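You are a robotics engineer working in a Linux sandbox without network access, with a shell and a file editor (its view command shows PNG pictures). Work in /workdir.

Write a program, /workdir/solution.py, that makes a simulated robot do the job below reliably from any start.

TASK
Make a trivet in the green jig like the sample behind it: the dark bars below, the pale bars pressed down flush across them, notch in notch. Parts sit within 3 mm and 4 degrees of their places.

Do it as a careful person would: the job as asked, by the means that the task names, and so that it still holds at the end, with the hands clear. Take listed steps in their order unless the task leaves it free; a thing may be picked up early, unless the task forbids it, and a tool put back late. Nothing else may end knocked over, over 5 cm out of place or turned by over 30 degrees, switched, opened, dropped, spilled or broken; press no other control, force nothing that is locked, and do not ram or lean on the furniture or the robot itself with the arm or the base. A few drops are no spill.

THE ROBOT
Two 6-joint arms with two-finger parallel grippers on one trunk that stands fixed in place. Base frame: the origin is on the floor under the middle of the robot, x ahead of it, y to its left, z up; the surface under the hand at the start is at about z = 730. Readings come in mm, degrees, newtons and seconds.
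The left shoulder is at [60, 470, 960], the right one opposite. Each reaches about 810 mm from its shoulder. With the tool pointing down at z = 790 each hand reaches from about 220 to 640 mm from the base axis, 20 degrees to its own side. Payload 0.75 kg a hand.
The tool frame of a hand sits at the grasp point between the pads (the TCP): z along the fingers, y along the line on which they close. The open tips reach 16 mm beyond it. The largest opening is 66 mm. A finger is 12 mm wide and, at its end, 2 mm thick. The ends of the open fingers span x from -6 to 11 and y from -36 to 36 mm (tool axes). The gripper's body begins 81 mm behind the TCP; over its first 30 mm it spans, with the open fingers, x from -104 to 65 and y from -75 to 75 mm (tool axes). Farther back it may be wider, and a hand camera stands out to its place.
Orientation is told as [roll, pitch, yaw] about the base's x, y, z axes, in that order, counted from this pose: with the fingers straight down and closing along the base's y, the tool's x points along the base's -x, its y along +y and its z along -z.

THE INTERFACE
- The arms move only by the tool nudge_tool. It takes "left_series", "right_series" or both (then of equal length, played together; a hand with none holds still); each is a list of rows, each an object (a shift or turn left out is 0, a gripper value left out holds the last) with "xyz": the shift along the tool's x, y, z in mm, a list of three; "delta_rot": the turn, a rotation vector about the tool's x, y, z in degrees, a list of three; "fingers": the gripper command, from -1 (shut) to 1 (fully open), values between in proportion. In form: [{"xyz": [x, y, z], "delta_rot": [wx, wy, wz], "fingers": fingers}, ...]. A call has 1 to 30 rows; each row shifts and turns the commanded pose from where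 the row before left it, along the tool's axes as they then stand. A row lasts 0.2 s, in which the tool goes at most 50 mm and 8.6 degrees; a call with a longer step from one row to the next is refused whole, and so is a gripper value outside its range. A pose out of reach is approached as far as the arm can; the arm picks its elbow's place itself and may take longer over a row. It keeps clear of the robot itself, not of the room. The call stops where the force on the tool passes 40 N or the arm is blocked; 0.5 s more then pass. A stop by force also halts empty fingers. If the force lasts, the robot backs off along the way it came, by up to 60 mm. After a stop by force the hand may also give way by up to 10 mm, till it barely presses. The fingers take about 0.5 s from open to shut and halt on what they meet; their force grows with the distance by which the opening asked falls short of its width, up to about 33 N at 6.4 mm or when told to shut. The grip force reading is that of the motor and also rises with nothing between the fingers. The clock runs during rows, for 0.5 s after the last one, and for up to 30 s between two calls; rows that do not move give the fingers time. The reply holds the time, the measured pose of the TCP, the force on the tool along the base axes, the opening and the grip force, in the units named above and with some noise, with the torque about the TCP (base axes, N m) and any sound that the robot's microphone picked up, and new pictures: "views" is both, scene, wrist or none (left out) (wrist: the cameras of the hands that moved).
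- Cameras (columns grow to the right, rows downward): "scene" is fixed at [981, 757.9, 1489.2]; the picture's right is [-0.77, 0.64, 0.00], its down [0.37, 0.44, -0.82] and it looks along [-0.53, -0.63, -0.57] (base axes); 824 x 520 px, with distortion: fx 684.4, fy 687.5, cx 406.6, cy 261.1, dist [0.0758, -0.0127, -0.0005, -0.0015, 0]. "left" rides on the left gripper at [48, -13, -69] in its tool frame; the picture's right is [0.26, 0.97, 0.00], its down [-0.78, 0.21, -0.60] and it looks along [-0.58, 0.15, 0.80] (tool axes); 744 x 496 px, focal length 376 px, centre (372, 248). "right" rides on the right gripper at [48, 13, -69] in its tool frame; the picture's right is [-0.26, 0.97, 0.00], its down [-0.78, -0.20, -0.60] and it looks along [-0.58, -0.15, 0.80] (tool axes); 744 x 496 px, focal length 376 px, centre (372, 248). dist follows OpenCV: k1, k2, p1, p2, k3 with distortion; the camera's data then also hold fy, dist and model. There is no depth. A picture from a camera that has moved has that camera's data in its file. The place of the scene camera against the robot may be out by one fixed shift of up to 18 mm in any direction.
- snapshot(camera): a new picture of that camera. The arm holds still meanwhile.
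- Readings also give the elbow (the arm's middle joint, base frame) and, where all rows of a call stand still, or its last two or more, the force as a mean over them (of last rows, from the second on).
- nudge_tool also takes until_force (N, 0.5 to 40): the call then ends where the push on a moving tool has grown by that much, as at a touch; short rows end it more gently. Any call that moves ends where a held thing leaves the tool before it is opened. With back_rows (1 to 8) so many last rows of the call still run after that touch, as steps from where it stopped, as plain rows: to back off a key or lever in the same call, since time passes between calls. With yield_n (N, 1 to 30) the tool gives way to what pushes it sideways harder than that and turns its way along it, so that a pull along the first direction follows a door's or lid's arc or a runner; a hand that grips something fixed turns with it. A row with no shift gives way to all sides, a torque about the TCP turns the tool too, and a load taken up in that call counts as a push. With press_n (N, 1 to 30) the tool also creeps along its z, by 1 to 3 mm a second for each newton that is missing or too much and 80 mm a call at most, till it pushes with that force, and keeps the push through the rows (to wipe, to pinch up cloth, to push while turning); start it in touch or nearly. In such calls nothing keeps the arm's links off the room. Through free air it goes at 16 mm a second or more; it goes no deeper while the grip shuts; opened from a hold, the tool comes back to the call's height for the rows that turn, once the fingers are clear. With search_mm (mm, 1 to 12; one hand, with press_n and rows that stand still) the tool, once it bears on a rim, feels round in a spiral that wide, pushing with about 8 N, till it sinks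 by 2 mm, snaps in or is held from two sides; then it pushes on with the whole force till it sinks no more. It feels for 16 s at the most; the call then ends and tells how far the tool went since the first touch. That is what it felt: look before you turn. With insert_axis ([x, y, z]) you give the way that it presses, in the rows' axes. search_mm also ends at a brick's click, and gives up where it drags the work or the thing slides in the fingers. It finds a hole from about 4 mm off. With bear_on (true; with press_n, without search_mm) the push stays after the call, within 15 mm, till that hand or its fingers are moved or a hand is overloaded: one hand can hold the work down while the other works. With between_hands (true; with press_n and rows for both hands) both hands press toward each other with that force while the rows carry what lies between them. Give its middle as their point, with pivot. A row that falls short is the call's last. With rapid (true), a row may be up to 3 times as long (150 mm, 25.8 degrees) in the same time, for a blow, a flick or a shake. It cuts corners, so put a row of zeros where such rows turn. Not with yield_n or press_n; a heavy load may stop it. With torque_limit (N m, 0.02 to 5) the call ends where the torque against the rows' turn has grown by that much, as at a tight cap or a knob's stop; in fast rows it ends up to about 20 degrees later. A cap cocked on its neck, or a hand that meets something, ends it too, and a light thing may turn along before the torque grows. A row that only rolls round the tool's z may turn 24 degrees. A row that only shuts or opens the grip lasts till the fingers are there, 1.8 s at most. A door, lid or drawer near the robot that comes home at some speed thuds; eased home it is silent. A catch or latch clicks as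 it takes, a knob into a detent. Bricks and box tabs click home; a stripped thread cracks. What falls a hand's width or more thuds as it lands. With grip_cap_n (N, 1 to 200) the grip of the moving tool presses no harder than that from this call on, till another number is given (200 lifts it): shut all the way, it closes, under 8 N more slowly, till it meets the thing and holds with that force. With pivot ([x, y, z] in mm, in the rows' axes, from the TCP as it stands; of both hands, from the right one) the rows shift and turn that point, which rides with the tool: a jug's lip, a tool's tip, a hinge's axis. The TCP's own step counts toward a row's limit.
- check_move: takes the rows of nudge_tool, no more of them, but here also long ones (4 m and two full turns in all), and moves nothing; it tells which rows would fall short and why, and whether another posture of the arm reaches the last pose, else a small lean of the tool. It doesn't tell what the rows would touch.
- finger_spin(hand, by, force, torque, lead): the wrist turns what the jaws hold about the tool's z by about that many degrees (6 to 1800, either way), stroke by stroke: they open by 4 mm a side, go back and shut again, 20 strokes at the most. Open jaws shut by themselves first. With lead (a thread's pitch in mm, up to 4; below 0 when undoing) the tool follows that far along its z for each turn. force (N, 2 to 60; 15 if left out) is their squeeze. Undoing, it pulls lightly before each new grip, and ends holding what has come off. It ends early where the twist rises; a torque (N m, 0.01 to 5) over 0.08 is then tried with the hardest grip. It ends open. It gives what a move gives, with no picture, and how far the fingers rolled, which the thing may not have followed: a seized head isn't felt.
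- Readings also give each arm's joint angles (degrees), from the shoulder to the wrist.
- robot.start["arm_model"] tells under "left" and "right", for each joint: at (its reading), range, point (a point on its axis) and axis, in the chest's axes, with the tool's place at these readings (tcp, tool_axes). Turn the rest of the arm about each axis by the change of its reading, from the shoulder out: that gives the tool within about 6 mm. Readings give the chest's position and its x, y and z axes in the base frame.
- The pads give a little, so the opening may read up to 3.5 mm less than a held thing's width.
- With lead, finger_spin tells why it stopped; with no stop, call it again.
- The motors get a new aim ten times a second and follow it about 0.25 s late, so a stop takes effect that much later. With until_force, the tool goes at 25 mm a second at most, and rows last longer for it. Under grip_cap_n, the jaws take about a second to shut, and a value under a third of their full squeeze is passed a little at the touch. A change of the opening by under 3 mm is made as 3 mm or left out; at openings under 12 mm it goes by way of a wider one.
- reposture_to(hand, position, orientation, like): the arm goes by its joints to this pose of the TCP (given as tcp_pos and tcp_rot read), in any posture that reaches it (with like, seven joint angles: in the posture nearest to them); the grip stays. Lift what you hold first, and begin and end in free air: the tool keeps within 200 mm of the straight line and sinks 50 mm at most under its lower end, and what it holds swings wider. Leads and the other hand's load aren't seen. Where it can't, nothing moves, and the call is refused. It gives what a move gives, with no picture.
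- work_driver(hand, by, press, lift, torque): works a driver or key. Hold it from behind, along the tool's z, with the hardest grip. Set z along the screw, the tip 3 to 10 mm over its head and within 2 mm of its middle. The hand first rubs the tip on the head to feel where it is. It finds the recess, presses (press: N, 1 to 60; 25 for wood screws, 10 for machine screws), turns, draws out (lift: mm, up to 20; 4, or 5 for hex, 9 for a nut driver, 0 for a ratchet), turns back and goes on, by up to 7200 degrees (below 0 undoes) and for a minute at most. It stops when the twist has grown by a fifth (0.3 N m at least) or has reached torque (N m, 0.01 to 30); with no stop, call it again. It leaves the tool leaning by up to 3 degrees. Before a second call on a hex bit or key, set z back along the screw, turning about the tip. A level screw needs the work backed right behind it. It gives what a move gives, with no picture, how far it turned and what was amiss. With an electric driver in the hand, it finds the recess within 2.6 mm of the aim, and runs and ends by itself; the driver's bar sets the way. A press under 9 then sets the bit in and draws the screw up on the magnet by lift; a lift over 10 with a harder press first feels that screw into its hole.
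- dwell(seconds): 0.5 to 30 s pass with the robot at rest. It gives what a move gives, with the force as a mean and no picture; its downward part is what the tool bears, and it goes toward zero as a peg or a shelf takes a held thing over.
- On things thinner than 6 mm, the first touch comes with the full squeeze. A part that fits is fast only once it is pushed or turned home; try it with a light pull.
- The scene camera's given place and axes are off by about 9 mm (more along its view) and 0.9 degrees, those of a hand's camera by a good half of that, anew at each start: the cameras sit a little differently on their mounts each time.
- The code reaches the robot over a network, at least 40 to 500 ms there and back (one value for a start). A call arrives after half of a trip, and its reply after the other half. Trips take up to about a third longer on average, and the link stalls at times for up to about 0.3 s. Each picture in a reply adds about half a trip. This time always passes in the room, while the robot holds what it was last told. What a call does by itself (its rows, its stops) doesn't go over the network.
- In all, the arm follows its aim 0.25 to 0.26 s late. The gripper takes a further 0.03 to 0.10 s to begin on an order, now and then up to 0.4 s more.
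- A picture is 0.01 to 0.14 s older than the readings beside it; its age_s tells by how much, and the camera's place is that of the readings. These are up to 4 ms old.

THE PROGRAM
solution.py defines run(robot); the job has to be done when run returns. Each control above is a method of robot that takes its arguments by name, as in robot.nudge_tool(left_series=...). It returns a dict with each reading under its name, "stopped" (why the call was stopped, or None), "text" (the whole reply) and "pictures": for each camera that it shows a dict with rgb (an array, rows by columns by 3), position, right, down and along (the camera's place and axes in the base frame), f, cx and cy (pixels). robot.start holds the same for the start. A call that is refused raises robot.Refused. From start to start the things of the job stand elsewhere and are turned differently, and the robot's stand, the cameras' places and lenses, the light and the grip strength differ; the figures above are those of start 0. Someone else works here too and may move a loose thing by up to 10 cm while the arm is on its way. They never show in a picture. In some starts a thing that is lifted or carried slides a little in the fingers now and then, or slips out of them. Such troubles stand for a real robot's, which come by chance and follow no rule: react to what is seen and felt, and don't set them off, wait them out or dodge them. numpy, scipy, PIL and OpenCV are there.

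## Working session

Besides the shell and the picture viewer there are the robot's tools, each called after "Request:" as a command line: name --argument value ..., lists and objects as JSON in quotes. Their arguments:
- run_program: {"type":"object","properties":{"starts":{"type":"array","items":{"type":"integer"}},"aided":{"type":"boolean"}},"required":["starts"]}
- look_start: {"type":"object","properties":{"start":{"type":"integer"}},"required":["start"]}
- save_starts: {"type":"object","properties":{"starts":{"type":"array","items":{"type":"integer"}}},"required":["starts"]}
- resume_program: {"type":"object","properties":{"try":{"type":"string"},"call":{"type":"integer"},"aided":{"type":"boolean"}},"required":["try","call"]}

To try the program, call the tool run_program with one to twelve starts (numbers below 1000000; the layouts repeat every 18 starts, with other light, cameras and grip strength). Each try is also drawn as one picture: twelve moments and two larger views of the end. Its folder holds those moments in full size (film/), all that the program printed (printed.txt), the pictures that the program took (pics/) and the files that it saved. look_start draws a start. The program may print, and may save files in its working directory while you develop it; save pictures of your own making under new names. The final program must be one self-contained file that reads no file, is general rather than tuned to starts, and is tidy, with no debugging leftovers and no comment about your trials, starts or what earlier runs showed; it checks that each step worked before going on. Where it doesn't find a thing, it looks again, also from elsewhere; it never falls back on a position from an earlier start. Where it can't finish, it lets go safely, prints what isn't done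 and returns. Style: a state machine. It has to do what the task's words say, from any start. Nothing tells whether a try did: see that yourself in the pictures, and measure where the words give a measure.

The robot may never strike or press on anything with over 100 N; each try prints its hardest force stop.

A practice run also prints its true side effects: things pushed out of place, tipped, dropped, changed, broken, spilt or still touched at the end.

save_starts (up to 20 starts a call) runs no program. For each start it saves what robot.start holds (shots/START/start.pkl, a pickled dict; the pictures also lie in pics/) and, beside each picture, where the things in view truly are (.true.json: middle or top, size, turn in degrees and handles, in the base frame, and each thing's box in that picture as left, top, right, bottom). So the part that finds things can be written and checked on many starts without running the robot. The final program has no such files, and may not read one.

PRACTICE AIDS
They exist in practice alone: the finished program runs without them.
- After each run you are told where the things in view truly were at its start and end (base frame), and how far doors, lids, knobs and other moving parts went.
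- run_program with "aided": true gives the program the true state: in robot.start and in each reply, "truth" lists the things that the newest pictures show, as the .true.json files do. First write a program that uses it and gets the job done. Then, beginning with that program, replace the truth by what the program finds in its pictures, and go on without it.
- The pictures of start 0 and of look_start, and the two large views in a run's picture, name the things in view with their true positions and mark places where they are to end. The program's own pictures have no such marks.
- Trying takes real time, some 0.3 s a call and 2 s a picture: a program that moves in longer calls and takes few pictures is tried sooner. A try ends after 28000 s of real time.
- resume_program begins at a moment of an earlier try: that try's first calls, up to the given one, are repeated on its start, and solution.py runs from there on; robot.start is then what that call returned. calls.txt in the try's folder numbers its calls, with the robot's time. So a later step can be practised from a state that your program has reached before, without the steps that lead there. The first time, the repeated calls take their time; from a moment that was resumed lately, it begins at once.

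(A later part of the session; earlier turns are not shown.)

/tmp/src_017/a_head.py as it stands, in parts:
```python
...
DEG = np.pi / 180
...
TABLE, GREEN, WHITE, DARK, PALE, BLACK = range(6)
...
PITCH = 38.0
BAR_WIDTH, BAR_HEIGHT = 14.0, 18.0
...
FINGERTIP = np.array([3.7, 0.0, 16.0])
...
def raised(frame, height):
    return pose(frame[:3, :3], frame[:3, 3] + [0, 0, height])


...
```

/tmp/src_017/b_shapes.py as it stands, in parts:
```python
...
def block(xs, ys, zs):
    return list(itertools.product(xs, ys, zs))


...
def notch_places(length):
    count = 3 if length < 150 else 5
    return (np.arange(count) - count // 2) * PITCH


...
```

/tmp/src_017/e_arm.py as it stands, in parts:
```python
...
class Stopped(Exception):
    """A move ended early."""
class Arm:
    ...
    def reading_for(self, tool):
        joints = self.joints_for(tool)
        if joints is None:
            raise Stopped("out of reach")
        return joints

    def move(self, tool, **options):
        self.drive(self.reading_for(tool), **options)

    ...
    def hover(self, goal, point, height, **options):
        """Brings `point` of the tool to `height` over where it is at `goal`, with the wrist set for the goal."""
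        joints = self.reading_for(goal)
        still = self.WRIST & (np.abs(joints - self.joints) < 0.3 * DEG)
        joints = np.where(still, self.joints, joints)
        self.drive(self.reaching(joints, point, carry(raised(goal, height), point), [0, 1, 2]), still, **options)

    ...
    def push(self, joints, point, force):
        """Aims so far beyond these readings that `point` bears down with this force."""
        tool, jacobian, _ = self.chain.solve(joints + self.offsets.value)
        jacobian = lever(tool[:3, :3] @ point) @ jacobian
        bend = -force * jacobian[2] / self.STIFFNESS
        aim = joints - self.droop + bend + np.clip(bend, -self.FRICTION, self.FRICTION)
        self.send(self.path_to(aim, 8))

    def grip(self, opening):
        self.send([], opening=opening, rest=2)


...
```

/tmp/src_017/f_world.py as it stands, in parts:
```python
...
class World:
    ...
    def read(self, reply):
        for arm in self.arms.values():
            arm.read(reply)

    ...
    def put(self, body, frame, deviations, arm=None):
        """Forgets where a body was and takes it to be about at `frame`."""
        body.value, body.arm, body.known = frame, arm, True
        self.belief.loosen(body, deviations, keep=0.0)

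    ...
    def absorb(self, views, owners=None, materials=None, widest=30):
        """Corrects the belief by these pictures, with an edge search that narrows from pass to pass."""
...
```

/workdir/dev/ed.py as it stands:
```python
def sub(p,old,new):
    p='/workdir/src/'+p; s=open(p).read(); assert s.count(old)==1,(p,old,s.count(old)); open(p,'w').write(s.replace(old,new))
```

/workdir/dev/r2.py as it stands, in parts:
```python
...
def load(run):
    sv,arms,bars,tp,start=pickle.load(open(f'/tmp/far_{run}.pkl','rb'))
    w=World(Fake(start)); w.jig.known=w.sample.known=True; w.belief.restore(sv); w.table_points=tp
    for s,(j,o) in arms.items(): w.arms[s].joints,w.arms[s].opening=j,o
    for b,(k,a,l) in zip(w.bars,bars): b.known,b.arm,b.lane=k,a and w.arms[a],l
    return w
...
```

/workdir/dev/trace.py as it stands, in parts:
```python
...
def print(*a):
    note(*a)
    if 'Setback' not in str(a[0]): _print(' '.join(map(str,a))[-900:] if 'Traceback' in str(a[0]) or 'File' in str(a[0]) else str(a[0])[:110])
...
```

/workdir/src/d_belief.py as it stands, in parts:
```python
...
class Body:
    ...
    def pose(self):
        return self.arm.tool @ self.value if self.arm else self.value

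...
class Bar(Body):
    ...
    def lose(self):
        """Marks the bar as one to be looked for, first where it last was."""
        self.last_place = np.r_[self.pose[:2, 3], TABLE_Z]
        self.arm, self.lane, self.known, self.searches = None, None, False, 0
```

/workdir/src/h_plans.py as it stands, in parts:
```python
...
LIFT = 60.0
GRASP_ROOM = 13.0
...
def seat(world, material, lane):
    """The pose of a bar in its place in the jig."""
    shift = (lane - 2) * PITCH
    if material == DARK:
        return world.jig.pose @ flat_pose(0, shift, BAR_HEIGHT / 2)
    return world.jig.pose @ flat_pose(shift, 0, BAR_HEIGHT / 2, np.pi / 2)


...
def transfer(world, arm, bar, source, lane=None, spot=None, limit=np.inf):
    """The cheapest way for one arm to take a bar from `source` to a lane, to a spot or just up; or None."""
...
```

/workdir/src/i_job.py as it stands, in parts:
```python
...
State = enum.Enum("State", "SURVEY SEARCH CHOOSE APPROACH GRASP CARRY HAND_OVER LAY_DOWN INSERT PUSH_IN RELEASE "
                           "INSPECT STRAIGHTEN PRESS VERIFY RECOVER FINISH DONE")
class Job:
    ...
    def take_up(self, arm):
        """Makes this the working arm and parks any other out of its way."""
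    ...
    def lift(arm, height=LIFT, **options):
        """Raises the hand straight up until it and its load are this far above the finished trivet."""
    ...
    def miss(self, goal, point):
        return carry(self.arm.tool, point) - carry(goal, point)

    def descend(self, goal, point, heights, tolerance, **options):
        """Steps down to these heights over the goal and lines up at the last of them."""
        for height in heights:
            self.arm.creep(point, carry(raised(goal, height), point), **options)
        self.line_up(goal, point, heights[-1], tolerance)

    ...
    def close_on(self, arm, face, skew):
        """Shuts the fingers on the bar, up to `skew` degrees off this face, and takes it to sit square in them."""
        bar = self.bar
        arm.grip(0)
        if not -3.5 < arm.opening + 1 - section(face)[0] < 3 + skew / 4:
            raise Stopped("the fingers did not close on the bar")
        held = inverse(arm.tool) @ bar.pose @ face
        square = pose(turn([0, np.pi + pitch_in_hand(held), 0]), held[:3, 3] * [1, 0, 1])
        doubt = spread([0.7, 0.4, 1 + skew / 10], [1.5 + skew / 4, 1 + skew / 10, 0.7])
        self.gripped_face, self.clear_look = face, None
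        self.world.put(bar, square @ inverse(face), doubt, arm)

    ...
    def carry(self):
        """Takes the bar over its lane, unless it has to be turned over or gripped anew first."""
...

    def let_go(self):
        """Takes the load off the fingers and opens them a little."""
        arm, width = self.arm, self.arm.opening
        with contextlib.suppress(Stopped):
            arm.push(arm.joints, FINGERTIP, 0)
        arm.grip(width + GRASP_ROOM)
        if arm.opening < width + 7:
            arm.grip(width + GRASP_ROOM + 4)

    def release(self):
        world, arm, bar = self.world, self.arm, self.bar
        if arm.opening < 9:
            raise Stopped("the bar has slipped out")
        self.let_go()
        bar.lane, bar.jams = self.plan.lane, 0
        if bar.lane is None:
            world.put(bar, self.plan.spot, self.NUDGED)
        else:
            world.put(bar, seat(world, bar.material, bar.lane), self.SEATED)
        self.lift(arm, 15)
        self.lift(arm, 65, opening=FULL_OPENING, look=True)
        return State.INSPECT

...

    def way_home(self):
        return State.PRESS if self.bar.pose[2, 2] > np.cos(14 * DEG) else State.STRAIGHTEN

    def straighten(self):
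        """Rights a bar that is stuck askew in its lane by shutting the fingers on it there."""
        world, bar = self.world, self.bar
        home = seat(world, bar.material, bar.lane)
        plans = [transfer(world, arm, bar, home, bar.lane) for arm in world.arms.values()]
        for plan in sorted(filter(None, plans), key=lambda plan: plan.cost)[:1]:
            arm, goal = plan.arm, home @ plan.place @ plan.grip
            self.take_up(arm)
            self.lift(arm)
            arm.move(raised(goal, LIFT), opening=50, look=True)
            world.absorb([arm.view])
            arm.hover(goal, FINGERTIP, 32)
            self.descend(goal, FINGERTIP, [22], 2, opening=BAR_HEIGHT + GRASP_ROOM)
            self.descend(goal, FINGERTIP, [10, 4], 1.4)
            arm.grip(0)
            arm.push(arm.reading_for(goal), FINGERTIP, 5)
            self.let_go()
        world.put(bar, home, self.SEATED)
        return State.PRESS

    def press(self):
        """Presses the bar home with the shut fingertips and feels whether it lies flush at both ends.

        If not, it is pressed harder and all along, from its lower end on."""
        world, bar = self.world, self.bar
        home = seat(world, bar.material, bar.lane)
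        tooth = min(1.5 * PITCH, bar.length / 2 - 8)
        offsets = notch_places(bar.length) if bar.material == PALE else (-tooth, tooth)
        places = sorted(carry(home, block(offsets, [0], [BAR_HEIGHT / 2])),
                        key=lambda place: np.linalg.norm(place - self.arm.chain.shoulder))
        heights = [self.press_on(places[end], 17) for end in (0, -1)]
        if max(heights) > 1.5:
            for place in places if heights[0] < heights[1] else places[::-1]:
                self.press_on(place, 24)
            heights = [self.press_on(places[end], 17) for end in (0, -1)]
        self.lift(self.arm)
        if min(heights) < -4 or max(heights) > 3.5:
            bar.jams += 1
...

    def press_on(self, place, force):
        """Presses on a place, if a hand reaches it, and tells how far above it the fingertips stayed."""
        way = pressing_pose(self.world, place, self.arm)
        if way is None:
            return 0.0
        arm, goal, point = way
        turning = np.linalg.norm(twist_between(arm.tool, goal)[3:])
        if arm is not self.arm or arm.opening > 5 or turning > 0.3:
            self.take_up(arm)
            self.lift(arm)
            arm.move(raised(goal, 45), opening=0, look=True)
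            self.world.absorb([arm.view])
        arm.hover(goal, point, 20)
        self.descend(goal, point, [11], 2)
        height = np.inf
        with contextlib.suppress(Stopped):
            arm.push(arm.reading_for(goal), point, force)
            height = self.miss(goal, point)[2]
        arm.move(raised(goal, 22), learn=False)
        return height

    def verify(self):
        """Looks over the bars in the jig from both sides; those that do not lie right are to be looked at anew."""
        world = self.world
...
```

Request:
run_program --starts '[125,119,129,134]'

```text
start 125: the program ran to its end; ended at 794 s after 429 calls; force stops 0; side effects: none; picture: runs/018_start125/film.png
truly, at the start (base frame, mm): long trivet bar middle [596.0, 210.0, 739.0], turned 5.0 degrees; medium trivet bar middle [578.0, 171.0, 739.0], turned 0.0 degrees; medium trivet bar middle [602.0, 298.0, 739.0], turned 19.0 degrees; short trivet bar middle [351.0, 178.0, 739.0], turned -96.0 degrees; short trivet bar middle [404.0, 229.0, 739.0], turned -96.0 degrees; long trivet bar middle [578.0, -195.0, 739.0], turned 5.0 degrees; medium trivet bar middle [550.0, -134.0, 739.0], turned 0.0 degrees; medium trivet bar middle [564.0, -244.0, 739.0], turned -7.0 degrees; short trivet bar middle [323.0, -181.0, 739.0], turned -90.0 degrees; short trivet bar middle [385.0, -204.0, 739.0], turned -115.0 degrees; tea light middle [610.0, 497.0, 738.0], turned -90.0 degrees
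truly, at the end (base frame, mm): long trivet bar middle [520.0, 10.0, 751.0], turned 0.0 degrees; medium trivet bar middle [520.0, 48.0, 751.0], turned 0.0 degrees; medium trivet bar middle [520.0, -28.0, 751.0], turned 0.0 degrees; short trivet bar middle [520.0, 86.0, 751.0], turned 0.0 degrees; short trivet bar middle [520.0, -66.0, 751.0], turned 0.0 degrees; long trivet bar middle [520.0, 10.0, 751.0], turned 90.0 degrees; medium trivet bar middle [558.0, 10.0, 751.0], turned 90.0 degrees; medium trivet bar middle [482.0, 10.0, 751.0], turned 90.0 degrees; short trivet bar middle [595.0, 10.0, 751.0], turned -90.0 degrees; short trivet bar middle [444.0, 10.0, 751.0], turned 90.0 degrees; tea light middle [610.0, 497.0, 738.0], turned -90.0 degrees; burner cup middle [610.0, 575.0, 739.0], turned -90.0 degrees; fondue fork middle [624.0, 660.0, 818.0], turned -90.0 degrees
setbacks 0 calls 430 clock 794.0 real 1139 cpu 57

start 119: the program ran to its end; ended at 842 s after 458 calls; force stops 0; side effects: none; picture: runs/018_start119/film.png
truly, at the start (base frame, mm): long trivet bar middle [617.0, 163.0, 739.0], turned -7.0 degrees; medium trivet bar middle [579.0, 94.0, 739.0], turned 0.0 degrees; medium trivet bar middle [556.0, 255.0, 739.0], turned 15.0 degrees; short trivet bar middle [357.0, 189.0, 739.0], turned 71.0 degrees; short trivet bar middle [422.0, 168.0, 739.0], turned -88.0 degrees; long trivet bar middle [608.0, -255.0, 739.0], turned -3.0 degrees; medium trivet bar middle [576.0, -199.0, 739.0], turned 0.0 degrees; medium trivet bar middle [526.0, -340.0, 739.0], turned 0.0 degrees; short trivet bar middle [356.0, -245.0, 739.0], turned -93.0 degrees; short trivet bar middle [399.0, -296.0, 739.0], turned -93.0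 degrees; tea light middle [610.0, 447.0, 738.0], turned -90.0 degrees
truly, at the end (base frame, mm): long trivet bar middle [519.0, -41.0, 751.0], turned 0.0 degrees; medium trivet bar middle [520.0, -3.0, 751.0], turned 0.0 degrees; medium trivet bar middle [519.0, -78.0, 751.0], turned 0.0 degrees; short trivet bar middle [520.0, -116.0, 751.0], turned 0.0 degrees; short trivet bar middle [520.0, 36.0, 751.0], turned 0.0 degrees; long trivet bar middle [520.0, -40.0, 751.0], turned 90.0 degrees; medium trivet bar middle [558.0, -40.0, 751.0], turned 90.0 degrees; medium trivet bar middle [482.0, -40.0, 751.0], turned -90.0 degrees; short trivet bar middle [444.0, -40.0, 751.0], turned -90.0 degrees; short trivet bar middle [595.0, -41.0, 751.0], turned -90.0 degrees; tea light middle [610.0, 447.0, 738.0], turned -90.0 degrees; burner cup middle [610.0, 525.0, 739.0], turned -90.0 degrees
setbacks 2 calls 459 clock 842.3 real 1203 cpu 61

start 129: the program ran to its end; ended at 1106 s after 541 calls; force stops 3, the hardest at 48 N; side effects: none; picture: runs/018_start129/film.png
truly, at the start (base frame, mm): long trivet bar middle [534.0, 150.0, 739.0], turned 1.0 degrees; medium trivet bar middle [495.0, 107.0, 739.0], turned 2.0 degrees; medium trivet bar middle [610.0, 231.0, 739.0], turned -27.0 degrees; short trivet bar middle [293.0, 98.0, 739.0], turned -74.0 degrees; short trivet bar middle [361.0, 218.0, 739.0], turned -87.0 degrees; long trivet bar middle [501.0, -240.0, 739.0], turned -1.0 degrees; medium trivet bar middle [561.0, -189.0, 739.0], turned 3.0 degrees; medium trivet bar middle [526.0, -283.0, 739.0], turned -2.0 degrees; short trivet bar middle [315.0, -228.0, 739.0], turned -91.0 degrees; short trivet bar middle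 [369.0, -254.0, 739.0], turned -89.0 degrees
truly, at the end (base frame, mm): long trivet bar middle [469.0, -41.0, 751.0], turned 0.0 degrees; medium trivet bar middle [469.0, -79.0, 751.0], turned 180.0 degrees; medium trivet bar middle [470.0, -3.0, 751.0], turned 0.0 degrees; short trivet bar middle [470.0, 36.0, 751.0], turned 0.0 degrees; short trivet bar middle [470.0, -116.0, 751.0], turned -180.0 degrees; long trivet bar middle [470.0, -40.0, 751.0], turned 90.0 degrees; medium trivet bar middle [432.0, -40.0, 751.0], turned 90.0 degrees; medium trivet bar middle [508.0, -40.0, 751.0], turned 90.0 degrees; short trivet bar middle [394.0, -41.0, 751.0], turned -90.0 degrees; short trivet bar middle [545.0, -41.0, 751.0], turned 90.0 degrees; tea light middle [560.0, 447.0, 738.0], turned -90.0 degrees; fondue fork middle [574.0, 610.0, 818.0], turned -90.0 degrees; burner cup middle [560.0, 525.0, 739.0], turned -90.0 degrees; fondue fork middle [618.0, 610.0, 818.0], turned -90.0 degrees; fondue fork middle [662.0, 610.0, 818.0], turned -90.0 degrees; fork holder middle [640.0, 610.0, 773.0], turned 0.0 degrees
setbacks 0 calls 542 clock 1106.3 real 1528 cpu 89

start 134: the program ran to its end; ended at 601 s after 364 calls; force stops 0; side effects: none; picture: runs/018_start134/film.png
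truly, at the start (base frame, mm): long trivet bar middle [462.0, 212.0, 739.0], turned -7.0 degrees; medium trivet bar middle [527.0, 154.0, 739.0], turned -1.0 degrees; medium trivet bar middle [461.0, 277.0, 739.0], turned 5.0 degrees; short trivet bar middle [239.0, 176.0, 739.0], turned -86.0 degrees; short trivet bar middle [305.0, 235.0, 739.0], turned -87.0 degrees; long trivet bar middle [495.0, -188.0, 739.0], turned -4.0 degrees; medium trivet bar middle [546.0, -138.0, 739.0], turned -1.0 degrees; medium trivet bar middle [448.0, -263.0, 739.0], turned -6.0 degrees; short trivet bar middle [272.0, -249.0, 739.0], turned -97.0 degrees; short trivet bar middle [249.0, -99.0, 739.0], turned -98.0 degrees; tea light middle [510.0, 497.0, 738.0], turned -90.0 degrees; sample sign middle [690.0, 205.0, 750.0], turned -90.0 degrees
truly, at the end (base frame, mm): long trivet bar middle [420.0, 10.0, 751.0], turned 0.0 degrees; medium trivet bar middle [420.0, -28.0, 751.0], turned 0.0 degrees; medium trivet bar middle [420.0, 48.0, 751.0], turned 0.0 degrees; short trivet bar middle [420.0, -66.0, 751.0], turned 180.0 degrees; short trivet bar middle [420.0, 86.0, 751.0], turned 0.0 degrees; long trivet bar middle [420.0, 10.0, 751.0], turned -90.0 degrees; medium trivet bar middle [458.0, 10.0, 751.0], turned 90.0 degrees; medium trivet bar middle [382.0, 10.0, 751.0], turned 90.0 degrees; short trivet bar middle [344.0, 10.0, 751.0], turned -90.0 degrees; short trivet bar middle [495.0, 9.0, 751.0], turned 90.0 degrees; tea light middle [510.0, 497.0, 738.0], turned -90.0 degrees; fondue fork middle [524.0, 660.0, 818.0], turned -90.0 degrees; burner cup middle [510.0, 575.0, 739.0], turned -90.0 degrees; fondue fork middle [568.0, 660.0, 818.0], turned -90.0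 degrees; fondue fork middle [612.0, 660.0, 818.0], turned -90.0 degrees; fondue pot middle [670.0, 535.0, 765.0], turned 0.0 degrees
setbacks 1 calls 365 clock 601.3 real 929 cpu 47
```

```bash
cd /workdir; for s in 125 119 129 134; do echo == $s; grep -E "^#.*pale|Setback|examined|press_on.*p[12]|inspect \[|inspect \(|straighten|TEST|!call|verify v" runs/018_start$s/trace.txt | sed -n '/pale/,$p' | cut -c1-150; done
```

```text
== 125
#198 t=362 right pale 124 mm bar [ 380.9 -207.2  739. ] -> 0 cost 0.5 tilt 14 off -22 roll 0 lean 0
TEST ROLL -22
   inspect [ 3.2 15.2] [-25.   5.  87.] -> STRAIGHTEN
   straighten #231 -> PRESS
   press_on left lean 1 p124 force 17 h 0.4
   press_on left lean 17 p124 force 17 h -0.2
#246 t=444 right pale 190 mm bar [ 559.6 -249.9  739. ] -> 1 cost 0.8 tilt -14 off -17 roll 0 lean 0
TEST ROLL -22
   inspect [3.  5.5] [-36.   0.  89.] -> STRAIGHTEN
   straighten #276 -> PRESS
   press_on right lean 0 p190 force 17 h -0.6
   press_on left lean 0 p190 force 17 h 0.1
#292 t=524 right pale 218 mm bar [ 575.  -200.6  739. ] -> 2 cost 2.4 tilt 14 off 54 roll 0 lean 0
TEST ROLL -18
   inspect [0.9 6.2] [-18.   0.  89.] -> STRAIGHTEN
   straighten #326 -> PRESS
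   press_on left lean 9 p218 force 17 h 0.3
   press_on right lean 9 p218 force 17 h -0.6
#341 t=619 right pale 190 mm bar [ 547.7 -139.   739. ] -> 3 cost 4.6 tilt 32 off 52 roll 0 lean 0
TEST ROLL -22
   inspect [2.1 5.6] [-29.   0.  89.] -> STRAIGHTEN
   straighten #372 -> PRESS
   press_on right lean 18 p190 force 17 h -1.0
   press_on left lean 17 p190 force 17 h -0.6
#386 t=706 left pale 124 mm bar [ 319.  -183.2  739. ] -> 4 cost 14.6 tilt 39 off 50 roll 0 lean -8
   inspect [0.6 1.8] [-0. -0. 90.] -> PRESS
   press_on left lean 30 p124 force 17 h 0.0
   press_on right lean 30 p124 force 17 h -0.4
   verify v87 [('d124', [0.2, 0.1]), ('d190', [0.4, 0.4]), ('d218', [0.5, 0.1]), ('d190', [0.3, 0.4]), ('d124', [0.1, -0.3]), ('p124', [0.2, 0.5]), ('
== 119
#206 t=400 right pale 124 mm bar [ 356.6 -240.7  739. ] -> 0 cost 0.1 tilt -0 off -20 roll 0 lean 0
TEST ROLL -18
   inspect [1.  7.3] [-15.  -0.  91.] -> STRAIGHTEN
   straighten #237 -> PRESS
   press_on right lean 0 p124 force 17 h -0.2
   press_on right lean 10 p124 force 17 h -0.4
#250 t=462 right pale 190 mm bar [ 527.4 -335.2  739. ] -> 1 cost 0.5 tilt 14 off -22 roll 0 lean 0
TEST ROLL -18
   inspect [0.5 7. ] [-18.  -1.  91.] -> STRAIGHTEN
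   straighten #280 -> PRESS
   press_on right lean 1 p190 force 17 h -0.1
   press_on right lean 25 p190 force 17 h 0.3
#295 t=528 right pale 218 mm bar [ 609.4 -249.1  739. ] -> 2 cost 0.9 tilt 14 off 16 roll 0 lean 0
TEST ROLL -18
   inspect [1.4 7.1] [-23.  -1.  91.] -> STRAIGHTEN
   straighten #325 -> PRESS
   press_on right lean 1 p218 force 17 h -0.0
   press_on right lean 30 p218 force 17 h -0.6
#338 t=602 right pale 190 mm bar [ 576.3 -193.7  739. ] -> 3 cost 3.2 tilt 24 off 53 roll 0 lean 0
TEST ROLL -22
   inspect [1.7 5.9] [-25.   0.  90.] -> STRAIGHTEN
   straighten #370 -> PRESS
   press_on right lean 9 p190 force 17 h 0.3
   press_on left lean 24 p190 force 17 h -0.6
#384 t=689 right pale 124 mm bar [ 399.4 -291.4  739. ] -> 4 cost 11.0 tilt 32 off 51 roll 0 lean 4
Setback in PUSH_IN: the bar did not go down
   inspect ('table', False) [0. 0. 0.] -> CHOOSE
   examined True [ 457.6 -324.8  738. ] [  0.  -0. 178.]
#418 t=757 right pale 124 mm bar [ 457.3 -325.2  739. ] -> 4 cost 11.4 tilt 39 off 50 roll 0 lean 4
   inspect [0.6 1.5] [-0. -0. 90.] -> PRESS
   press_on right lean 24 p124 force 17 h -0.3
   press_on right lean 43 p124 force 17 h -0.2
   verify v105 [('d124', [0.2, 0.2]), ('d190', [0.3, 0.1]), ('d218', [0.2, 0.4]), ('d190', [0.2, 0.5]), ('d124', [0.2, -0.1]), ('p124', [0.3, 0.7]), (
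== 129
#199 t=401 right pale 190 mm bar [ 525.1 -283.7  739. ] -> 1 cost 0.1 tilt -0 off -20 roll 0 lean 0
TEST ROLL -26
   inspect [ 2.3 11.8] [-29.  -2.  91.] -> STRAIGHTEN
   straighten #229 -> PRESS
   press_on right lean 0 p190 force 17 h 2.7
   press_on right lean 18 p190 force 17 h 2.2
   press_on right lean 17 p190 force 24 h -9.6
   press_on right lean 10 p190 force 24 h -6.0
   !call 259 stopped in row 7 (right hand): the force on the tool passed its limit at 48 N (the readings are from after the stop); the commanded pose 
   press_on right lean 1 p190 force 24 h inf
   !call 267 stopped in row 5 (right hand): the force on the tool passed its limit at 47 N (the readings are from after the stop); the commanded pose 
   press_on right lean 1 p190 force 24 h inf
   !call 271 stopped in row 10 (right hand): the force on the tool passed its limit at 40 N (the readings are from after the stop); the commanded pose
   press_on right lean 2 p190 force 24 h inf
   press_on right lean 1 p190 force 17 h -0.7
   press_on right lean 17 p190 force 17 h -9.9
#315 t=666 right pale 190 mm bar [ 560.2 -189.1  739. ] -> 1 cost 0.1 tilt -0 off -20 roll 0 lean 0
   inspect [ 0.5 -0.3] [ 0.  0. 90.] -> PRESS
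   press_on right lean 0 p190 force 17 h -0.1
   press_on right lean 18 p190 force 17 h -0.2
#350 t=724 right pale 218 mm bar [ 500.  -240.6  739. ] -> 2 cost 0.1 tilt -0 off -20 roll 0 lean 0
TEST ROLL -22
   inspect [1.4 5.1] [-25.  -0.  90.] -> STRAIGHTEN
   straighten #380 -> PRESS
   press_on right lean 0 p218 force 17 h -0.1
   press_on right lean 17 p218 force 17 h -0.0
#393 t=794 right pale 124 mm bar [ 313.7 -228.7  739. ] -> 0 cost 0.1 tilt -0 off -20 roll 0 lean 0
TEST ROLL -26
   inspect ('table', False) [-0. -0. 90.] -> CHOOSE
   examined True [408.8 -39.9 759.6] [-1. -0. 88.]
   examined True [395.6  50.1 756.7] [-24.  10.  84.]
#427 t=906 right pale 190 mm bar [395.6  50.1 756.7] -> 3 cost 0.7 tilt -14 off -17 roll 0 lean 0
   inspect [0.1 0.7] [ 0.  0. 90.] -> PRESS
   press_on right lean 0 p190 force 17 h -0.3
   press_on right lean 31 p190 force 17 h -0.5
#462 t=964 right pale 124 mm bar [408.8 -39.9 759.8] -> 0 cost 2.3 tilt -0 off -20 roll -15 lean 0
   inspect [ 0.4 -0.5] [ 0.  0. 90.] -> PRESS
   press_on right lean 0 p124 force 17 h -0.1
   press_on right lean 1 p124 force 17 h 0.0
#494 t=1011 right pale 124 mm bar [ 367.8 -254.   739. ] -> 4 cost 1.6 tilt 24 off 15 roll 0 lean 0
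TEST ROLL -22
   inspect [1.7 7.7] [-26.   1.  90.] -> STRAIGHTEN
   straighten #524 -> PRESS
   press_on right lean 10 p124 force 17 h -0.2
   press_on right lean 25 p124 force 17 h -0.5
   verify v142 [('d124', [0.2, 0.2]), ('d190', [0.2, 1.3]), ('d218', [0.1, 1.1]), ('d190', [0.3, 2.2]), ('d124', [0.2, 1.5]), ('p124', [0.4, 0.7]), ('
== 134
#173 t=283 right pale 190 mm bar [ 453.5 -261.5  739. ] -> 1 cost 0.1 tilt -0 off -20 roll 0 lean 0
TEST ROLL -26
   inspect [2.7 6.5] [-31.   0.  91.] -> STRAIGHTEN
   straighten #202 -> PRESS
   press_on right lean 0 p190 force 17 h 0.7
   press_on right lean 17 p190 force 17 h 0.3
#216 t=351 right pale 124 mm bar [ 276.  -251.5  739. ] -> 0 cost 0.1 tilt -0 off -20 roll 0 lean 0
TEST ROLL 18
   inspect [ 0.8 -1.3] [ 2. -1. 90.] -> PRESS
   press_on right lean 0 p124 force 17 h 0.3
   press_on right lean 10 p124 force 17 h 0.2
#245 t=394 right pale 218 mm bar [ 499.  -185.7  739. ] -> 2 cost 0.5 tilt -0 off 18 roll 0 lean 0
TEST ROLL -18
   inspect [ 0.5 -0.2] [ 0. -0. 90.] -> PRESS
   press_on right lean 0 p218 force 17 h 0.8
   press_on right lean 25 p218 force 17 h 0.4
#276 t=440 right pale 190 mm bar [ 550.4 -134.5  739. ] -> 3 cost 0.8 tilt -14 off -17 roll 0 lean 0
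TEST ROLL -26
   inspect [2. 5.] [-30.   0.  90.] -> STRAIGHTEN
   straighten #309 -> PRESS
   press_on left lean 0 p190 force 17 h 0.0
   press_on left lean 25 p190 force 17 h 0.6
#322 t=514 right pale 124 mm bar [252.1 -98.7 739. ] -> 4 cost 2.3 tilt 24 off 15 roll 8 lean 0
   inspect [0.2 0.1] [-1. -0. 90.] -> PRESS
   press_on right lean 9 p124 force 17 h 0.6
   press_on right lean 31 p124 force 17 h 0.4
   verify v84 [('d124', [0.4, 0.5]), ('d190', [0.3, 1.4]), ('d218', [0.2, 1.5]), ('d190', [0.3, 1.3]), ('d124', [0.6, 1.4]), ('p124', [0.3, -0.6]), ('
```

```bash
cd /workdir; awk '/^#199/,/^#315/' runs/018_start129/trace.txt | cut -c1-160 | head -120
```

```text
#199 t=401 right pale 190 mm bar [ 525.1 -283.7  739. ] -> 1 cost 0.1 tilt -0 off -20 roll 0 lean 0
   fit v55 approach n=2 0.98  bar [-0.4 -0.1  0. ] [0. 0. 0.] tool [ 1.  -0.2  0.2] op 49.7
     hover #201 [-0.1  1.8 33.2]
   fit v56 approach n=2 0.98  bar [ 0.3 -0.   0. ] [ 0.  0. -0.] tool [ 0.3 -0.   0. ] op 49.7
     creep #202 [-2.7  0.3 15. ]
     creep #203 [-0.6  0.2 14.4]
     creep #204 [-0.2 -0.2  5.7]
     creep #205 [-0.1 -0.4 -0.6]
   fit v57 carry n=3 0.94  bar [-0.3 -0.6  0.6] [ 1.8 -0.9 -0.2] tool [ 0.2 -0.2  0.1] op 13.2
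   fit v58 carry n=3 0.90  bar [-0.5  0.4 -1. ] [-2.   0.8  0.2] tool [-0.3  0.3 -0.5] op 13.2
TEST ROLL -26
     hover #209 along 2.2 across -2.2/-1.6 h 43.6/52.4
   fit v59 carry n=3 0.85  bar [ 0.2  0.  -0.1] [-0.1  0.   0. ] tool [-0.   0.3 -0.3] op 13.2
     hover #210 along -0.9 across 1.5/1.3 h 29.4/35.2
   fit v60 carry n=3 0.89  bar [ 0. -0.  0.] [-0.1 -0.  -0. ] tool [ 0.1 -0.  -0. ] op 13.2
     creep #211 along -0.5 across 0.7/0.3 h 23.5/28.6
     creep #212 along -0.4 across 0.1/-0.2 h 19.8/23.8
     creep #213 along 0.2 across 0.8/0.8 h 13.0/16.1
     creep #214 along 1.9 across -0.6/-0.2 h 10.2/13.1
     push #215 along 0.9 across 1.3/-0.2 h 7.0/9.0 F [-4.6 -9.9 16.3] 8
     push #216 along 1.0 across 1.5/-0.6 h 7.6/9.1 F [-5.2 -5.7  1.6] 0
   fit v61 inspect n=6 0.83  bar [1.1 0.4 8.5] [  2.1 -29.3   0.2] tool [ 0.1 -0.3  0.3] op 66.0
   inspect [ 2.3 11.8] [-29.  -2.  91.] -> STRAIGHTEN
     hover #221 [432.9 -57.  785.9] [3.5 4.9 2.2]
     creep #222 [432.4 -57.4 775.9] [-0.4 -0.5  2.4]
     creep #223 [430.7 -60.  772.6] [1.4 0.9 1.6]
     creep #224 [428.7 -62.4 758.8] [-10.2 -11.3   2.5]
     creep #225 [431.4 -59.8 755.6] [-10.8 -12.6   1.2]
     push #227 [431.7 -60.1 751.1] [-0.2  1.   3.2]
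     push #228 [432.2 -59.7 751.6] [-6.8 -8.4 -1.1]
   straighten #229 -> PRESS
     hover #232 [ 431.9 -114.9  782.1] [3.  2.5 2.8]
     creep #233 [ 429.9 -115.7  768.7] [-8.9 -9.7  1.8]
     push #234 [ 428.2 -115.9  762.7] [-4.2 -3.8 21.6]
   press_on right lean 0 p190 force 17 h 2.7
     hover #238 [433.9  43.8 785. ] [2.8 3.9 3.4]
     creep #239 [432.3  40.4 772.6] [3.  3.6 2.6]
     push #240 [427.3  38.6 763.5] [-0.3 -0.1 20.9]
   press_on right lean 18 p190 force 17 h 2.2
     hover #242 [430.9  39.7 778.6] [10.8 14.9 -2.3]
     creep #243 [432.1  40.7 776.3] [ -8.1 -11.8   3.8]
     creep #244 [431.   42.9 773.6] [ -9.9 -14.4   5. ]
     creep #245 [430.9  42.7 773.5] [-5.9 -8.   4.8]
     creep #246 [430.9  42.5 773.2] [4.7 7.8 6.6]
     push #247 [428.   28.9 751.5] [ 0.8 -2.7 19.9]
   press_on right lean 17 p190 force 24 h -9.6
     hover #249 [431.7  -1.9 775.1] [ 8.4 10.8 -4.1]
     creep #250 [429.5   1.3 771.8] [-10.9 -14.3   1. ]
     push #251 [425.9  -4.2 754.5] [ 3.7  2.7 20.1]
   press_on right lean 10 p190 force 24 h -6.0
     hover #253 [431.6 -39.5 781.6] [-3.7 -4.4 -3. ]
     creep #254 [433.  -38.9 778.1] [ -8.2 -11.1   7.8]
     creep #255 [433.1 -38.8 778.1] [-1.3 -2.8 13.1]
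     creep #256 [433.2 -38.5 778.1] [ -9.5 -10.9  14.5]
     creep #257 [433.4 -38.4 778.1] [-5.9 -8.3 18. ]
     creep #258 [433.4 -38.2 778. ] [ -7.5 -11.   17.5]
   !call 259 stopped in row 7 (right hand): the force on the tool passed its limit at 48 N (the readings are from after the stop); the commanded pose is now the
   stopped in push stopped in row 7 (right hand): the force on the tool passed its limit at 48 N (the readings are from after the stop); the commanded pose is n
   press_on right lean 1 p190 force 24 h inf
     hover #261 [428.8 -75.6 778.2] [ 9.3 12.6  4.6]
     creep #262 [429.3 -75.6 777.9] [-7.8 -4.5 19.2]
     creep #263 [429.4 -75.6 778. ] [-9.8 -4.8 21.5]
     creep #264 [429.8 -75.5 777.9] [-17.2 -11.3  22.7]
     creep #265 [430.1 -75.1 777.8] [-19.4 -12.5  27.5]
     creep #266 [432.  -74.5 777.6] [-19.  -12.7  29. ]
   !call 267 stopped in row 5 (right hand): the force on the tool passed its limit at 47 N (the readings are from after the stop); the commanded pose is now the
   stopped in push stopped in row 5 (right hand): the force on the tool passed its limit at 47 N (the readings are from after the stop); the commanded pose is n
   press_on right lean 1 p190 force 24 h inf
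     hover #269 [ 429.6 -115.4  769.6] [ 6.2 14.  11.7]
     creep #270 [ 429.8 -116.6  769.7] [-3.   6.2  8.2]
   !call 271 stopped in row 10 (right hand): the force on the tool passed its limit at 40 N (the readings are from after the stop); the commanded pose is now th
   stopped in push stopped in row 10 (right hand): the force on the tool passed its limit at 40 N (the readings are from after the stop); the commanded pose is 
   press_on right lean 2 p190 force 24 h inf
     hover #273 [ 430.  -127.1  768.5] [6.5 5.3 5.9]
     creep #274 [ 430.4 -125.4  759.8] [-12.7 -13.    9.5]
     creep #275 [ 430.7 -120.8  759.9] [-11.7 -11.9  12.7]
     creep #276 [ 430.9 -115.8  759.9] [-15.1 -15.5  13.4]
     push #277 [ 430.7 -115.6  759.3] [ 4.3  3.7 29.5]
   press_on right lean 1 p190 force 17 h -0.7
     hover #281 [432.3  42.7 780.6] [4.  4.5 2.5]
     creep #282 [432.4  41.9 775.8] [-3.3 -4.4  2. ]
     creep #283 [432.   41.2 773.3] [0.2 0.7 2.9]
     push #284 [428.2  30.9 751.3] [ 0.4 -1.8 15.8]
   press_on right lean 17 p190 force 17 h -9.9
   press #286 -> CHOOSE
   find v62 right []
   find v63 right []
   find v64 right []
   find v65 right []
   find v66 scene []
   find v67 right []
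   find v68 right []
   find v69 right []
   find v70 right []
   find v71 right []
   find v72 right []
   find v73 right []
   find v74 right []
   find v75 right []
   find v76 right []
   find v77 right []
   find v78 left []
   find v79 left []
   find v80 left []
   find v81 left []
   find v82 left []
   find v83 left []
   find v84 left []
   find v85 left []
   find v86 left []
   find v87 left []
   find v88 left []
   search #315 -> CHOOSE
#315 t=666 right pale 190 mm bar [ 560.2 -189.1  739. ] -> 1 cost 0.1 tilt -0 off -20 roll 0 lean 0
```

```bash
cd /workdir; cat > dev/r5.py <<'EOF'
import pickle,glob,numpy as np
np.set_printoptions(suppress=True,precision=2,linewidth=200)
A=[]
for f in sorted(glob.glob('/workdir/runs/01[478]_*/log.pkl')):
    L,D=pickle.load(open(f,'rb')); d=np.degrees(np.array([x[6] for x in D])); A.append(d)
    print(f.split('/')[-2],'min',d.min(0),'max',d.max(0))
A=np.vstack(A); print(np.percentile(A,[0.1,1,5,50,95,99,99.9],axis=0))
EOF
dev/py dev/r5.py; grep -h "press_on" runs/01[347]_*/trace.txt | awk '{print $NF, $(NF-2)}' | sort -n | awk '{h=$1; if (h<-1.5||h>1.5) print}' | tr '\n' ';'
```

```text
014_start107 min [-1.22 -1.33 -2.24 -1.64 -0.59 -1.42] max [0.24 1.85 1.49 1.21 1.49 1.38]
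014_start112 min [-1.21 -0.73 -2.62 -1.09 -0.9  -1.51] max [0.38 1.96 1.44 1.1  1.22 0.6 ]
014_start113 min [-0.72 -1.09 -1.69 -1.09 -0.81 -1.13] max [0.21 1.64 1.22 1.2  0.82 0.76]
014_start114 min [-0.48 -0.8  -3.06 -0.63 -0.28 -0.94] max [0.34 2.26 0.72 1.23 1.9  0.57]
014_start115 min [-1.43 -0.7  -2.07 -0.76 -1.38 -2.58] max [0.48 1.82 1.53 2.84 1.22 0.76]
014_start116 min [-0.52 -0.76 -1.8  -0.78 -0.67 -1.22] max [0.37 1.57 0.9  0.89 1.17 0.73]
014_start117 min [-1.28 -0.88 -1.71 -0.88 -0.95 -1.58] max [0.12 1.5  1.48 1.06 1.26 0.35]
014_start118 min [-0.8  -0.66 -2.62 -0.57 -0.49 -1.23] max [0.76 2.08 1.24 1.08 1.96 0.92]
014_start119 min [-1.   -0.62 -1.79 -1.33 -0.7  -1.37] max [0.26 1.85 0.85 1.24 1.54 1.46]
014_start120 min [-0.97 -0.75 -1.24 -0.38 -0.68 -1.55] max [0.21 1.65 1.49 1.03 0.94 0.34]
014_start121 min [-0.61 -0.79 -1.17 -0.49 -0.5  -0.86] max [0.21 1.2  1.03 0.72 0.98 0.44]
014_start122 min [-0.72 -0.5  -2.03 -0.58 -0.65 -1.13] max [0.23 1.81 0.81 0.94 1.5  0.52]
017_start123 min [-0.39 -0.77 -2.84 -0.89 -0.5  -0.92] max [0.37 2.46 0.8  1.42 1.79 0.58]
017_start124 min [-1.19 -0.47 -1.99 -0.42 -0.63 -2.26] max [0.5  1.78 1.57 1.27 1.43 0.54]
017_start125 min [-1.47 -1.23 -2.54 -0.74 -1.21 -2.05] max [0.37 1.85 2.56 1.25 1.47 0.56]
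017_start126 min [-0.62 -1.27 -2.12 -0.62 -0.6  -0.93] max [0.49 1.86 0.74 1.13 1.44 0.4 ]
017_start127 min [-0.95 -1.17 -1.07 -1.06 -0.63 -2.23] max [0.26 1.86 1.49 2.29 0.69 0.52]
017_start128 min [-0.67 -0.39 -1.84 -1.   -0.22 -0.88] max [0.19 2.24 0.61 1.13 1.33 0.66]
017_start129 min [-0.49 -0.77 -1.94 -0.36 -0.53 -0.82] max [0.82 1.7  0.72 0.98 1.33 0.96]
017_start130 min [-0.94 -1.39 -2.53 -0.79 -0.58 -1.3 ] max [0.3  1.8  1.39 1.47 1.46 0.51]
017_start131 min [-0.51 -0.55 -1.46 -0.92 -0.65 -0.91] max [0.3  1.69 0.97 0.94 0.98 0.95]
017_start132 min [-0.69 -0.69 -1.89 -0.49 -0.83 -0.92] max [0.35 1.7  1.11 1.16 1.33 0.76]
017_start133 min [-0.62 -0.69 -1.8  -0.76 -0.52 -1.32] max [0.48 1.8  1.06 0.88 1.08 0.42]
017_start134 min [-0.49 -0.75 -1.53 -0.65 -0.65 -0.97] max [0.38 1.5  0.99 0.87 1.22 0.55]
018_start119 min [-0.98 -1.76 -1.56 -1.07 -1.03 -1.42] max [0.49 1.74 2.16 1.26 1.12 1.56]
018_start125 min [-0.85 -0.84 -1.75 -0.85 -0.72 -1.09] max [0.25 1.65 1.18 1.2  1.18 0.44]
018_start129 min [-1.45 -3.26 -2.17 -0.88 -1.04 -1.32] max [1.12 2.13 1.73 0.96 1.52 0.95]
018_start134 min [-0.7  -0.88 -1.63 -0.7  -0.28 -1.08] max [0.38 1.5  0.67 0.99 1.14 0.76]
[[-1.2  -1.37 -2.53 -1.33 -0.95 -2.23]
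 [-0.57 -0.64 -1.79 -0.87 -0.62 -1.06]
 [-0.31 -0.15 -1.21 -0.55 -0.4  -0.64]
 [-0.02  0.62 -0.12  0.05  0.22 -0.06]
 [ 0.18  1.39  0.67  1.02  0.91  0.38]
 [ 0.29  1.76  1.17  1.47  1.27  0.7 ]
 [ 0.75  2.21  1.78  2.28  1.77  1.35]]
-15.9 17;-2.2 17;-1.6 17;1.7 17;2.0 24;2.2 24;2.2 24;2.4 17;6.1 17;8.1 24;8.2 17;8.3 17;8.3 17;8.6 24;9.0 17;9.0 24;
```

```bash
cd /workdir; cat > /tmp/e3.py <<'EOF'
from ed import sub
s=open('/workdir/src/i_job.py').read()
a=s.index('    def let_go(self):'); b=s.index('        if bar.lane is None:\n            world.put(bar, self.plan.spot')
s=s[:a]+'''    def release(self):
        world, arm, bar = self.world, self.arm, self.bar
        width = arm.opening
        if width < 9:
            raise Stopped("the bar has slipped out")
        with contextlib.suppress(Stopped):
            arm.push(arm.joints, FINGERTIP, 0)
        arm.grip(width + GRASP_ROOM)
        if arm.opening < width + 7:
            arm.grip(width + GRASP_ROOM + 4)
        bar.lane = self.plan.lane
'''+s[b:]
a=s.index('    def way_home(self):'); b=s.index('    def press_on(self')
s=s[:a]+'''    def way_home(self):
        askew = self.bar.pose[2, 2] < np.cos(14 * DEG)
        return State.STRAIGHTEN if askew and self.bar.jams < 2 else State.PRESS

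    def straighten(self):
        """Rights a bar that is stuck askew in its lane by shutting the fingers on it there."""
        world, bar = self.world, self.bar
        bar.jams += 1
        home = seat(world, bar.material, bar.lane)
        plans = [transfer(world, arm, bar, home, bar.lane) for arm in world.arms.values()]
        self.plan = min(filter(None, plans), key=lambda plan: plan.cost, default=None)
        if self.plan is None:
            return State.PRESS
        arm, goal = self.plan.arm, home @ self.plan.place @ self.plan.grip
        self.take_up(arm)
        self.lift(arm)
        arm.move(raised(goal, LIFT), opening=50, look=True)
        world.absorb([arm.view])
        arm.hover(goal, FINGERTIP, 32)
        self.descend(goal, FINGERTIP, [22], 2, opening=BAR_HEIGHT + GRASP_ROOM)
        self.descend(goal, FINGERTIP, [10, 4], 1.4)
        arm.grip(0)
        arm.push(arm.reading_for(goal), FINGERTIP, 5)
        return State.RELEASE

    def press(self):
        """Presses the bar home with the shut fingertips and feels whether it lies flush at both ends.

        If it stands a little proud, it is pressed harder and all along, from its lower end on."""
        world, bar = self.world, self.bar
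        home = seat(world, bar.material, bar.lane)
        tooth = min(1.5 * PITCH, bar.length / 2 - 8)
        offsets = notch_places(bar.length) if bar.material == PALE else (-tooth, tooth)
        places = sorted(carry(home, block(offsets, [0], [BAR_HEIGHT / 2])),
                        key=lambda place: np.linalg.norm(place - self.arm.chain.shoulder))
        ends = places[0], places[-1]
        heights = self.press_along(ends, 17)
        if heights and max(heights) > 1.5:
            heights = self.press_along(places if heights[0] < heights[1] else places[::-1], 24)
            heights = heights and self.press_along(ends, 17)
        self.lift(self.arm)
        if heights and max(heights) < 3.5:
            world.put(bar, home, self.SEATED)
        else:
            bar.jams += 1
            bar.lose()
        return State.CHOOSE

    def press_along(self, places, force):
        """How far above each place the fingertips stay; None as soon as they feel that the bar is not in its lane."""
        heights = []
        for place in places:
            heights.append(self.press_on(place, force))
            if not -4 < heights[-1] < 12:
                return None
        return heights

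'''+s[b:]
open('/workdir/src/i_job.py','w').write(s)
sub('i_job.py','''        height = np.inf
        with contextlib.suppress(Stopped):
            arm.push(arm.reading_for(goal), point, force)
            height = self.miss(goal, point)[2]
''','''        height = self.miss(goal, point)[2]
        if height < 16:
            with contextlib.suppress(Stopped):
                arm.push(arm.reading_for(goal), point, force)
            height = self.miss(goal, point)[2]
''')
sub('i_job.py','''        self.gripped_face, self.clear_look = face, None
''','''        self.gripped_face, self.clear_look, bar.jams = face, None, 0
''')
EOF
dev/py /tmp/e3.py; sed -n '/def release/,/def verify/p' src/i_job.py
```

```text
    def release(self):
        world, arm, bar = self.world, self.arm, self.bar
        width = arm.opening
        if width < 9:
            raise Stopped("the bar has slipped out")
        with contextlib.suppress(Stopped):
            arm.push(arm.joints, FINGERTIP, 0)
        arm.grip(width + GRASP_ROOM)
        if arm.opening < width + 7:
            arm.grip(width + GRASP_ROOM + 4)
        bar.lane = self.plan.lane
        if bar.lane is None:
            world.put(bar, self.plan.spot, self.NUDGED)
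        else:
            world.put(bar, seat(world, bar.material, bar.lane), self.SEATED)
        self.lift(arm, 15)
        self.lift(arm, 65, opening=FULL_OPENING, look=True)
        return State.INSPECT

    # With the bar let go.

    def inspect(self):
        """Sees whether the bar lies as it should now that the fingers are off it."""
        world, view, bar = self.world, self.arm.view, self.bar
        if bar.lane is None:
            if self.attempts or world.follow(view, bar, (self.UNMOVED, 2 * self.NUDGED)) < 0.6:
                bar.lose()
            return State.VERIFY if self.attempts > 1 else State.CHOOSE
        guesses = [(bar.value, self.UNMOVED), (bar.value, spread(3, 2))]
        guesses += [(raised(bar.value, 5) @ rolled(roll * DEG), spread(2, 3)) for roll in (15, -15, 30, -30)]
        seen = world.refit([view], bar, guesses, self.CLEAR_ALONE[bar.material], 0.85, 0.08)
        if seen and (misfit(world, bar, bar.lane)[0] < 2.8 or is_wedged(world, bar, bar.lane)):
            return self.way_home()
        bar.lose()
        return State.CHOOSE

    def way_home(self):
        askew = self.bar.pose[2, 2] < np.cos(14 * DEG)
        return State.STRAIGHTEN if askew and self.bar.jams < 2 else State.PRESS

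    def straighten(self):
        """Rights a bar that is stuck askew in its lane by shutting the fingers on it there."""
        world, bar = self.world, self.bar
        bar.jams += 1
        home = seat(world, bar.material, bar.lane)
        plans = [transfer(world, arm, bar, home, bar.lane) for arm in world.arms.values()]
        self.plan = min(filter(None, plans), key=lambda plan: plan.cost, default=None)
        if self.plan is None:
            return State.PRESS
        arm, goal = self.plan.arm, home @ self.plan.place @ self.plan.grip
        self.take_up(arm)
        self.lift(arm)
        arm.move(raised(goal, LIFT), opening=50, look=True)
        world.absorb([arm.view])
        arm.hover(goal, FINGERTIP, 32)
        self.descend(goal, FINGERTIP, [22], 2, opening=BAR_HEIGHT + GRASP_ROOM)
        self.descend(goal, FINGERTIP, [10, 4], 1.4)
        arm.grip(0)
        arm.push(arm.reading_for(goal), FINGERTIP, 5)
        return State.RELEASE

    def press(self):
        """Presses the bar home with the shut fingertips and feels whether it lies flush at both ends.

        If it stands a little proud, it is pressed harder and all along, from its lower end on."""
        world, bar = self.world, self.bar
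        home = seat(world, bar.material, bar.lane)
        tooth = min(1.5 * PITCH, bar.length / 2 - 8)
        offsets = notch_places(bar.length) if bar.material == PALE else (-tooth, tooth)
        places = sorted(carry(home, block(offsets, [0], [BAR_HEIGHT / 2])),
                        key=lambda place: np.linalg.norm(place - self.arm.chain.shoulder))
        ends = places[0], places[-1]
        heights = self.press_along(ends, 17)
        if heights and max(heights) > 1.5:
            heights = self.press_along(places if heights[0] < heights[1] else places[::-1], 24)
            heights = heights and self.press_along(ends, 17)
        self.lift(self.arm)
        if heights and max(heights) < 3.5:
            world.put(bar, home, self.SEATED)
        else:
            bar.jams += 1
            bar.lose()
        return State.CHOOSE

    def press_along(self, places, force):
        """How far above each place the fingertips stay; None as soon as they feel that the bar is not in its lane."""
        heights = []
        for place in places:
            heights.append(self.press_on(place, force))
            if not -4 < heights[-1] < 12:
                return None
        return heights

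    def press_on(self, place, force):
        """Presses on a place, if a hand reaches it, and tells how far above it the fingertips stayed."""
        way = pressing_pose(self.world, place, self.arm)
        if way is None:
            return 0.0
        arm, goal, point = way
        turning = np.linalg.norm(twist_between(arm.tool, goal)[3:])
        if arm is not self.arm or arm.opening > 5 or turning > 0.3:
            self.take_up(arm)
            self.lift(arm)
            arm.move(raised(goal, 45), opening=0, look=True)
            self.world.absorb([arm.view])
        arm.hover(goal, point, 20)
        self.descend(goal, point, [11], 2)
        height = self.miss(goal, point)[2]
        if height < 16:
            with contextlib.suppress(Stopped):
                arm.push(arm.reading_for(goal), point, force)
            height = self.miss(goal, point)[2]
        arm.move(raised(goal, 22), learn=False)
        return height

    def verify(self):
```

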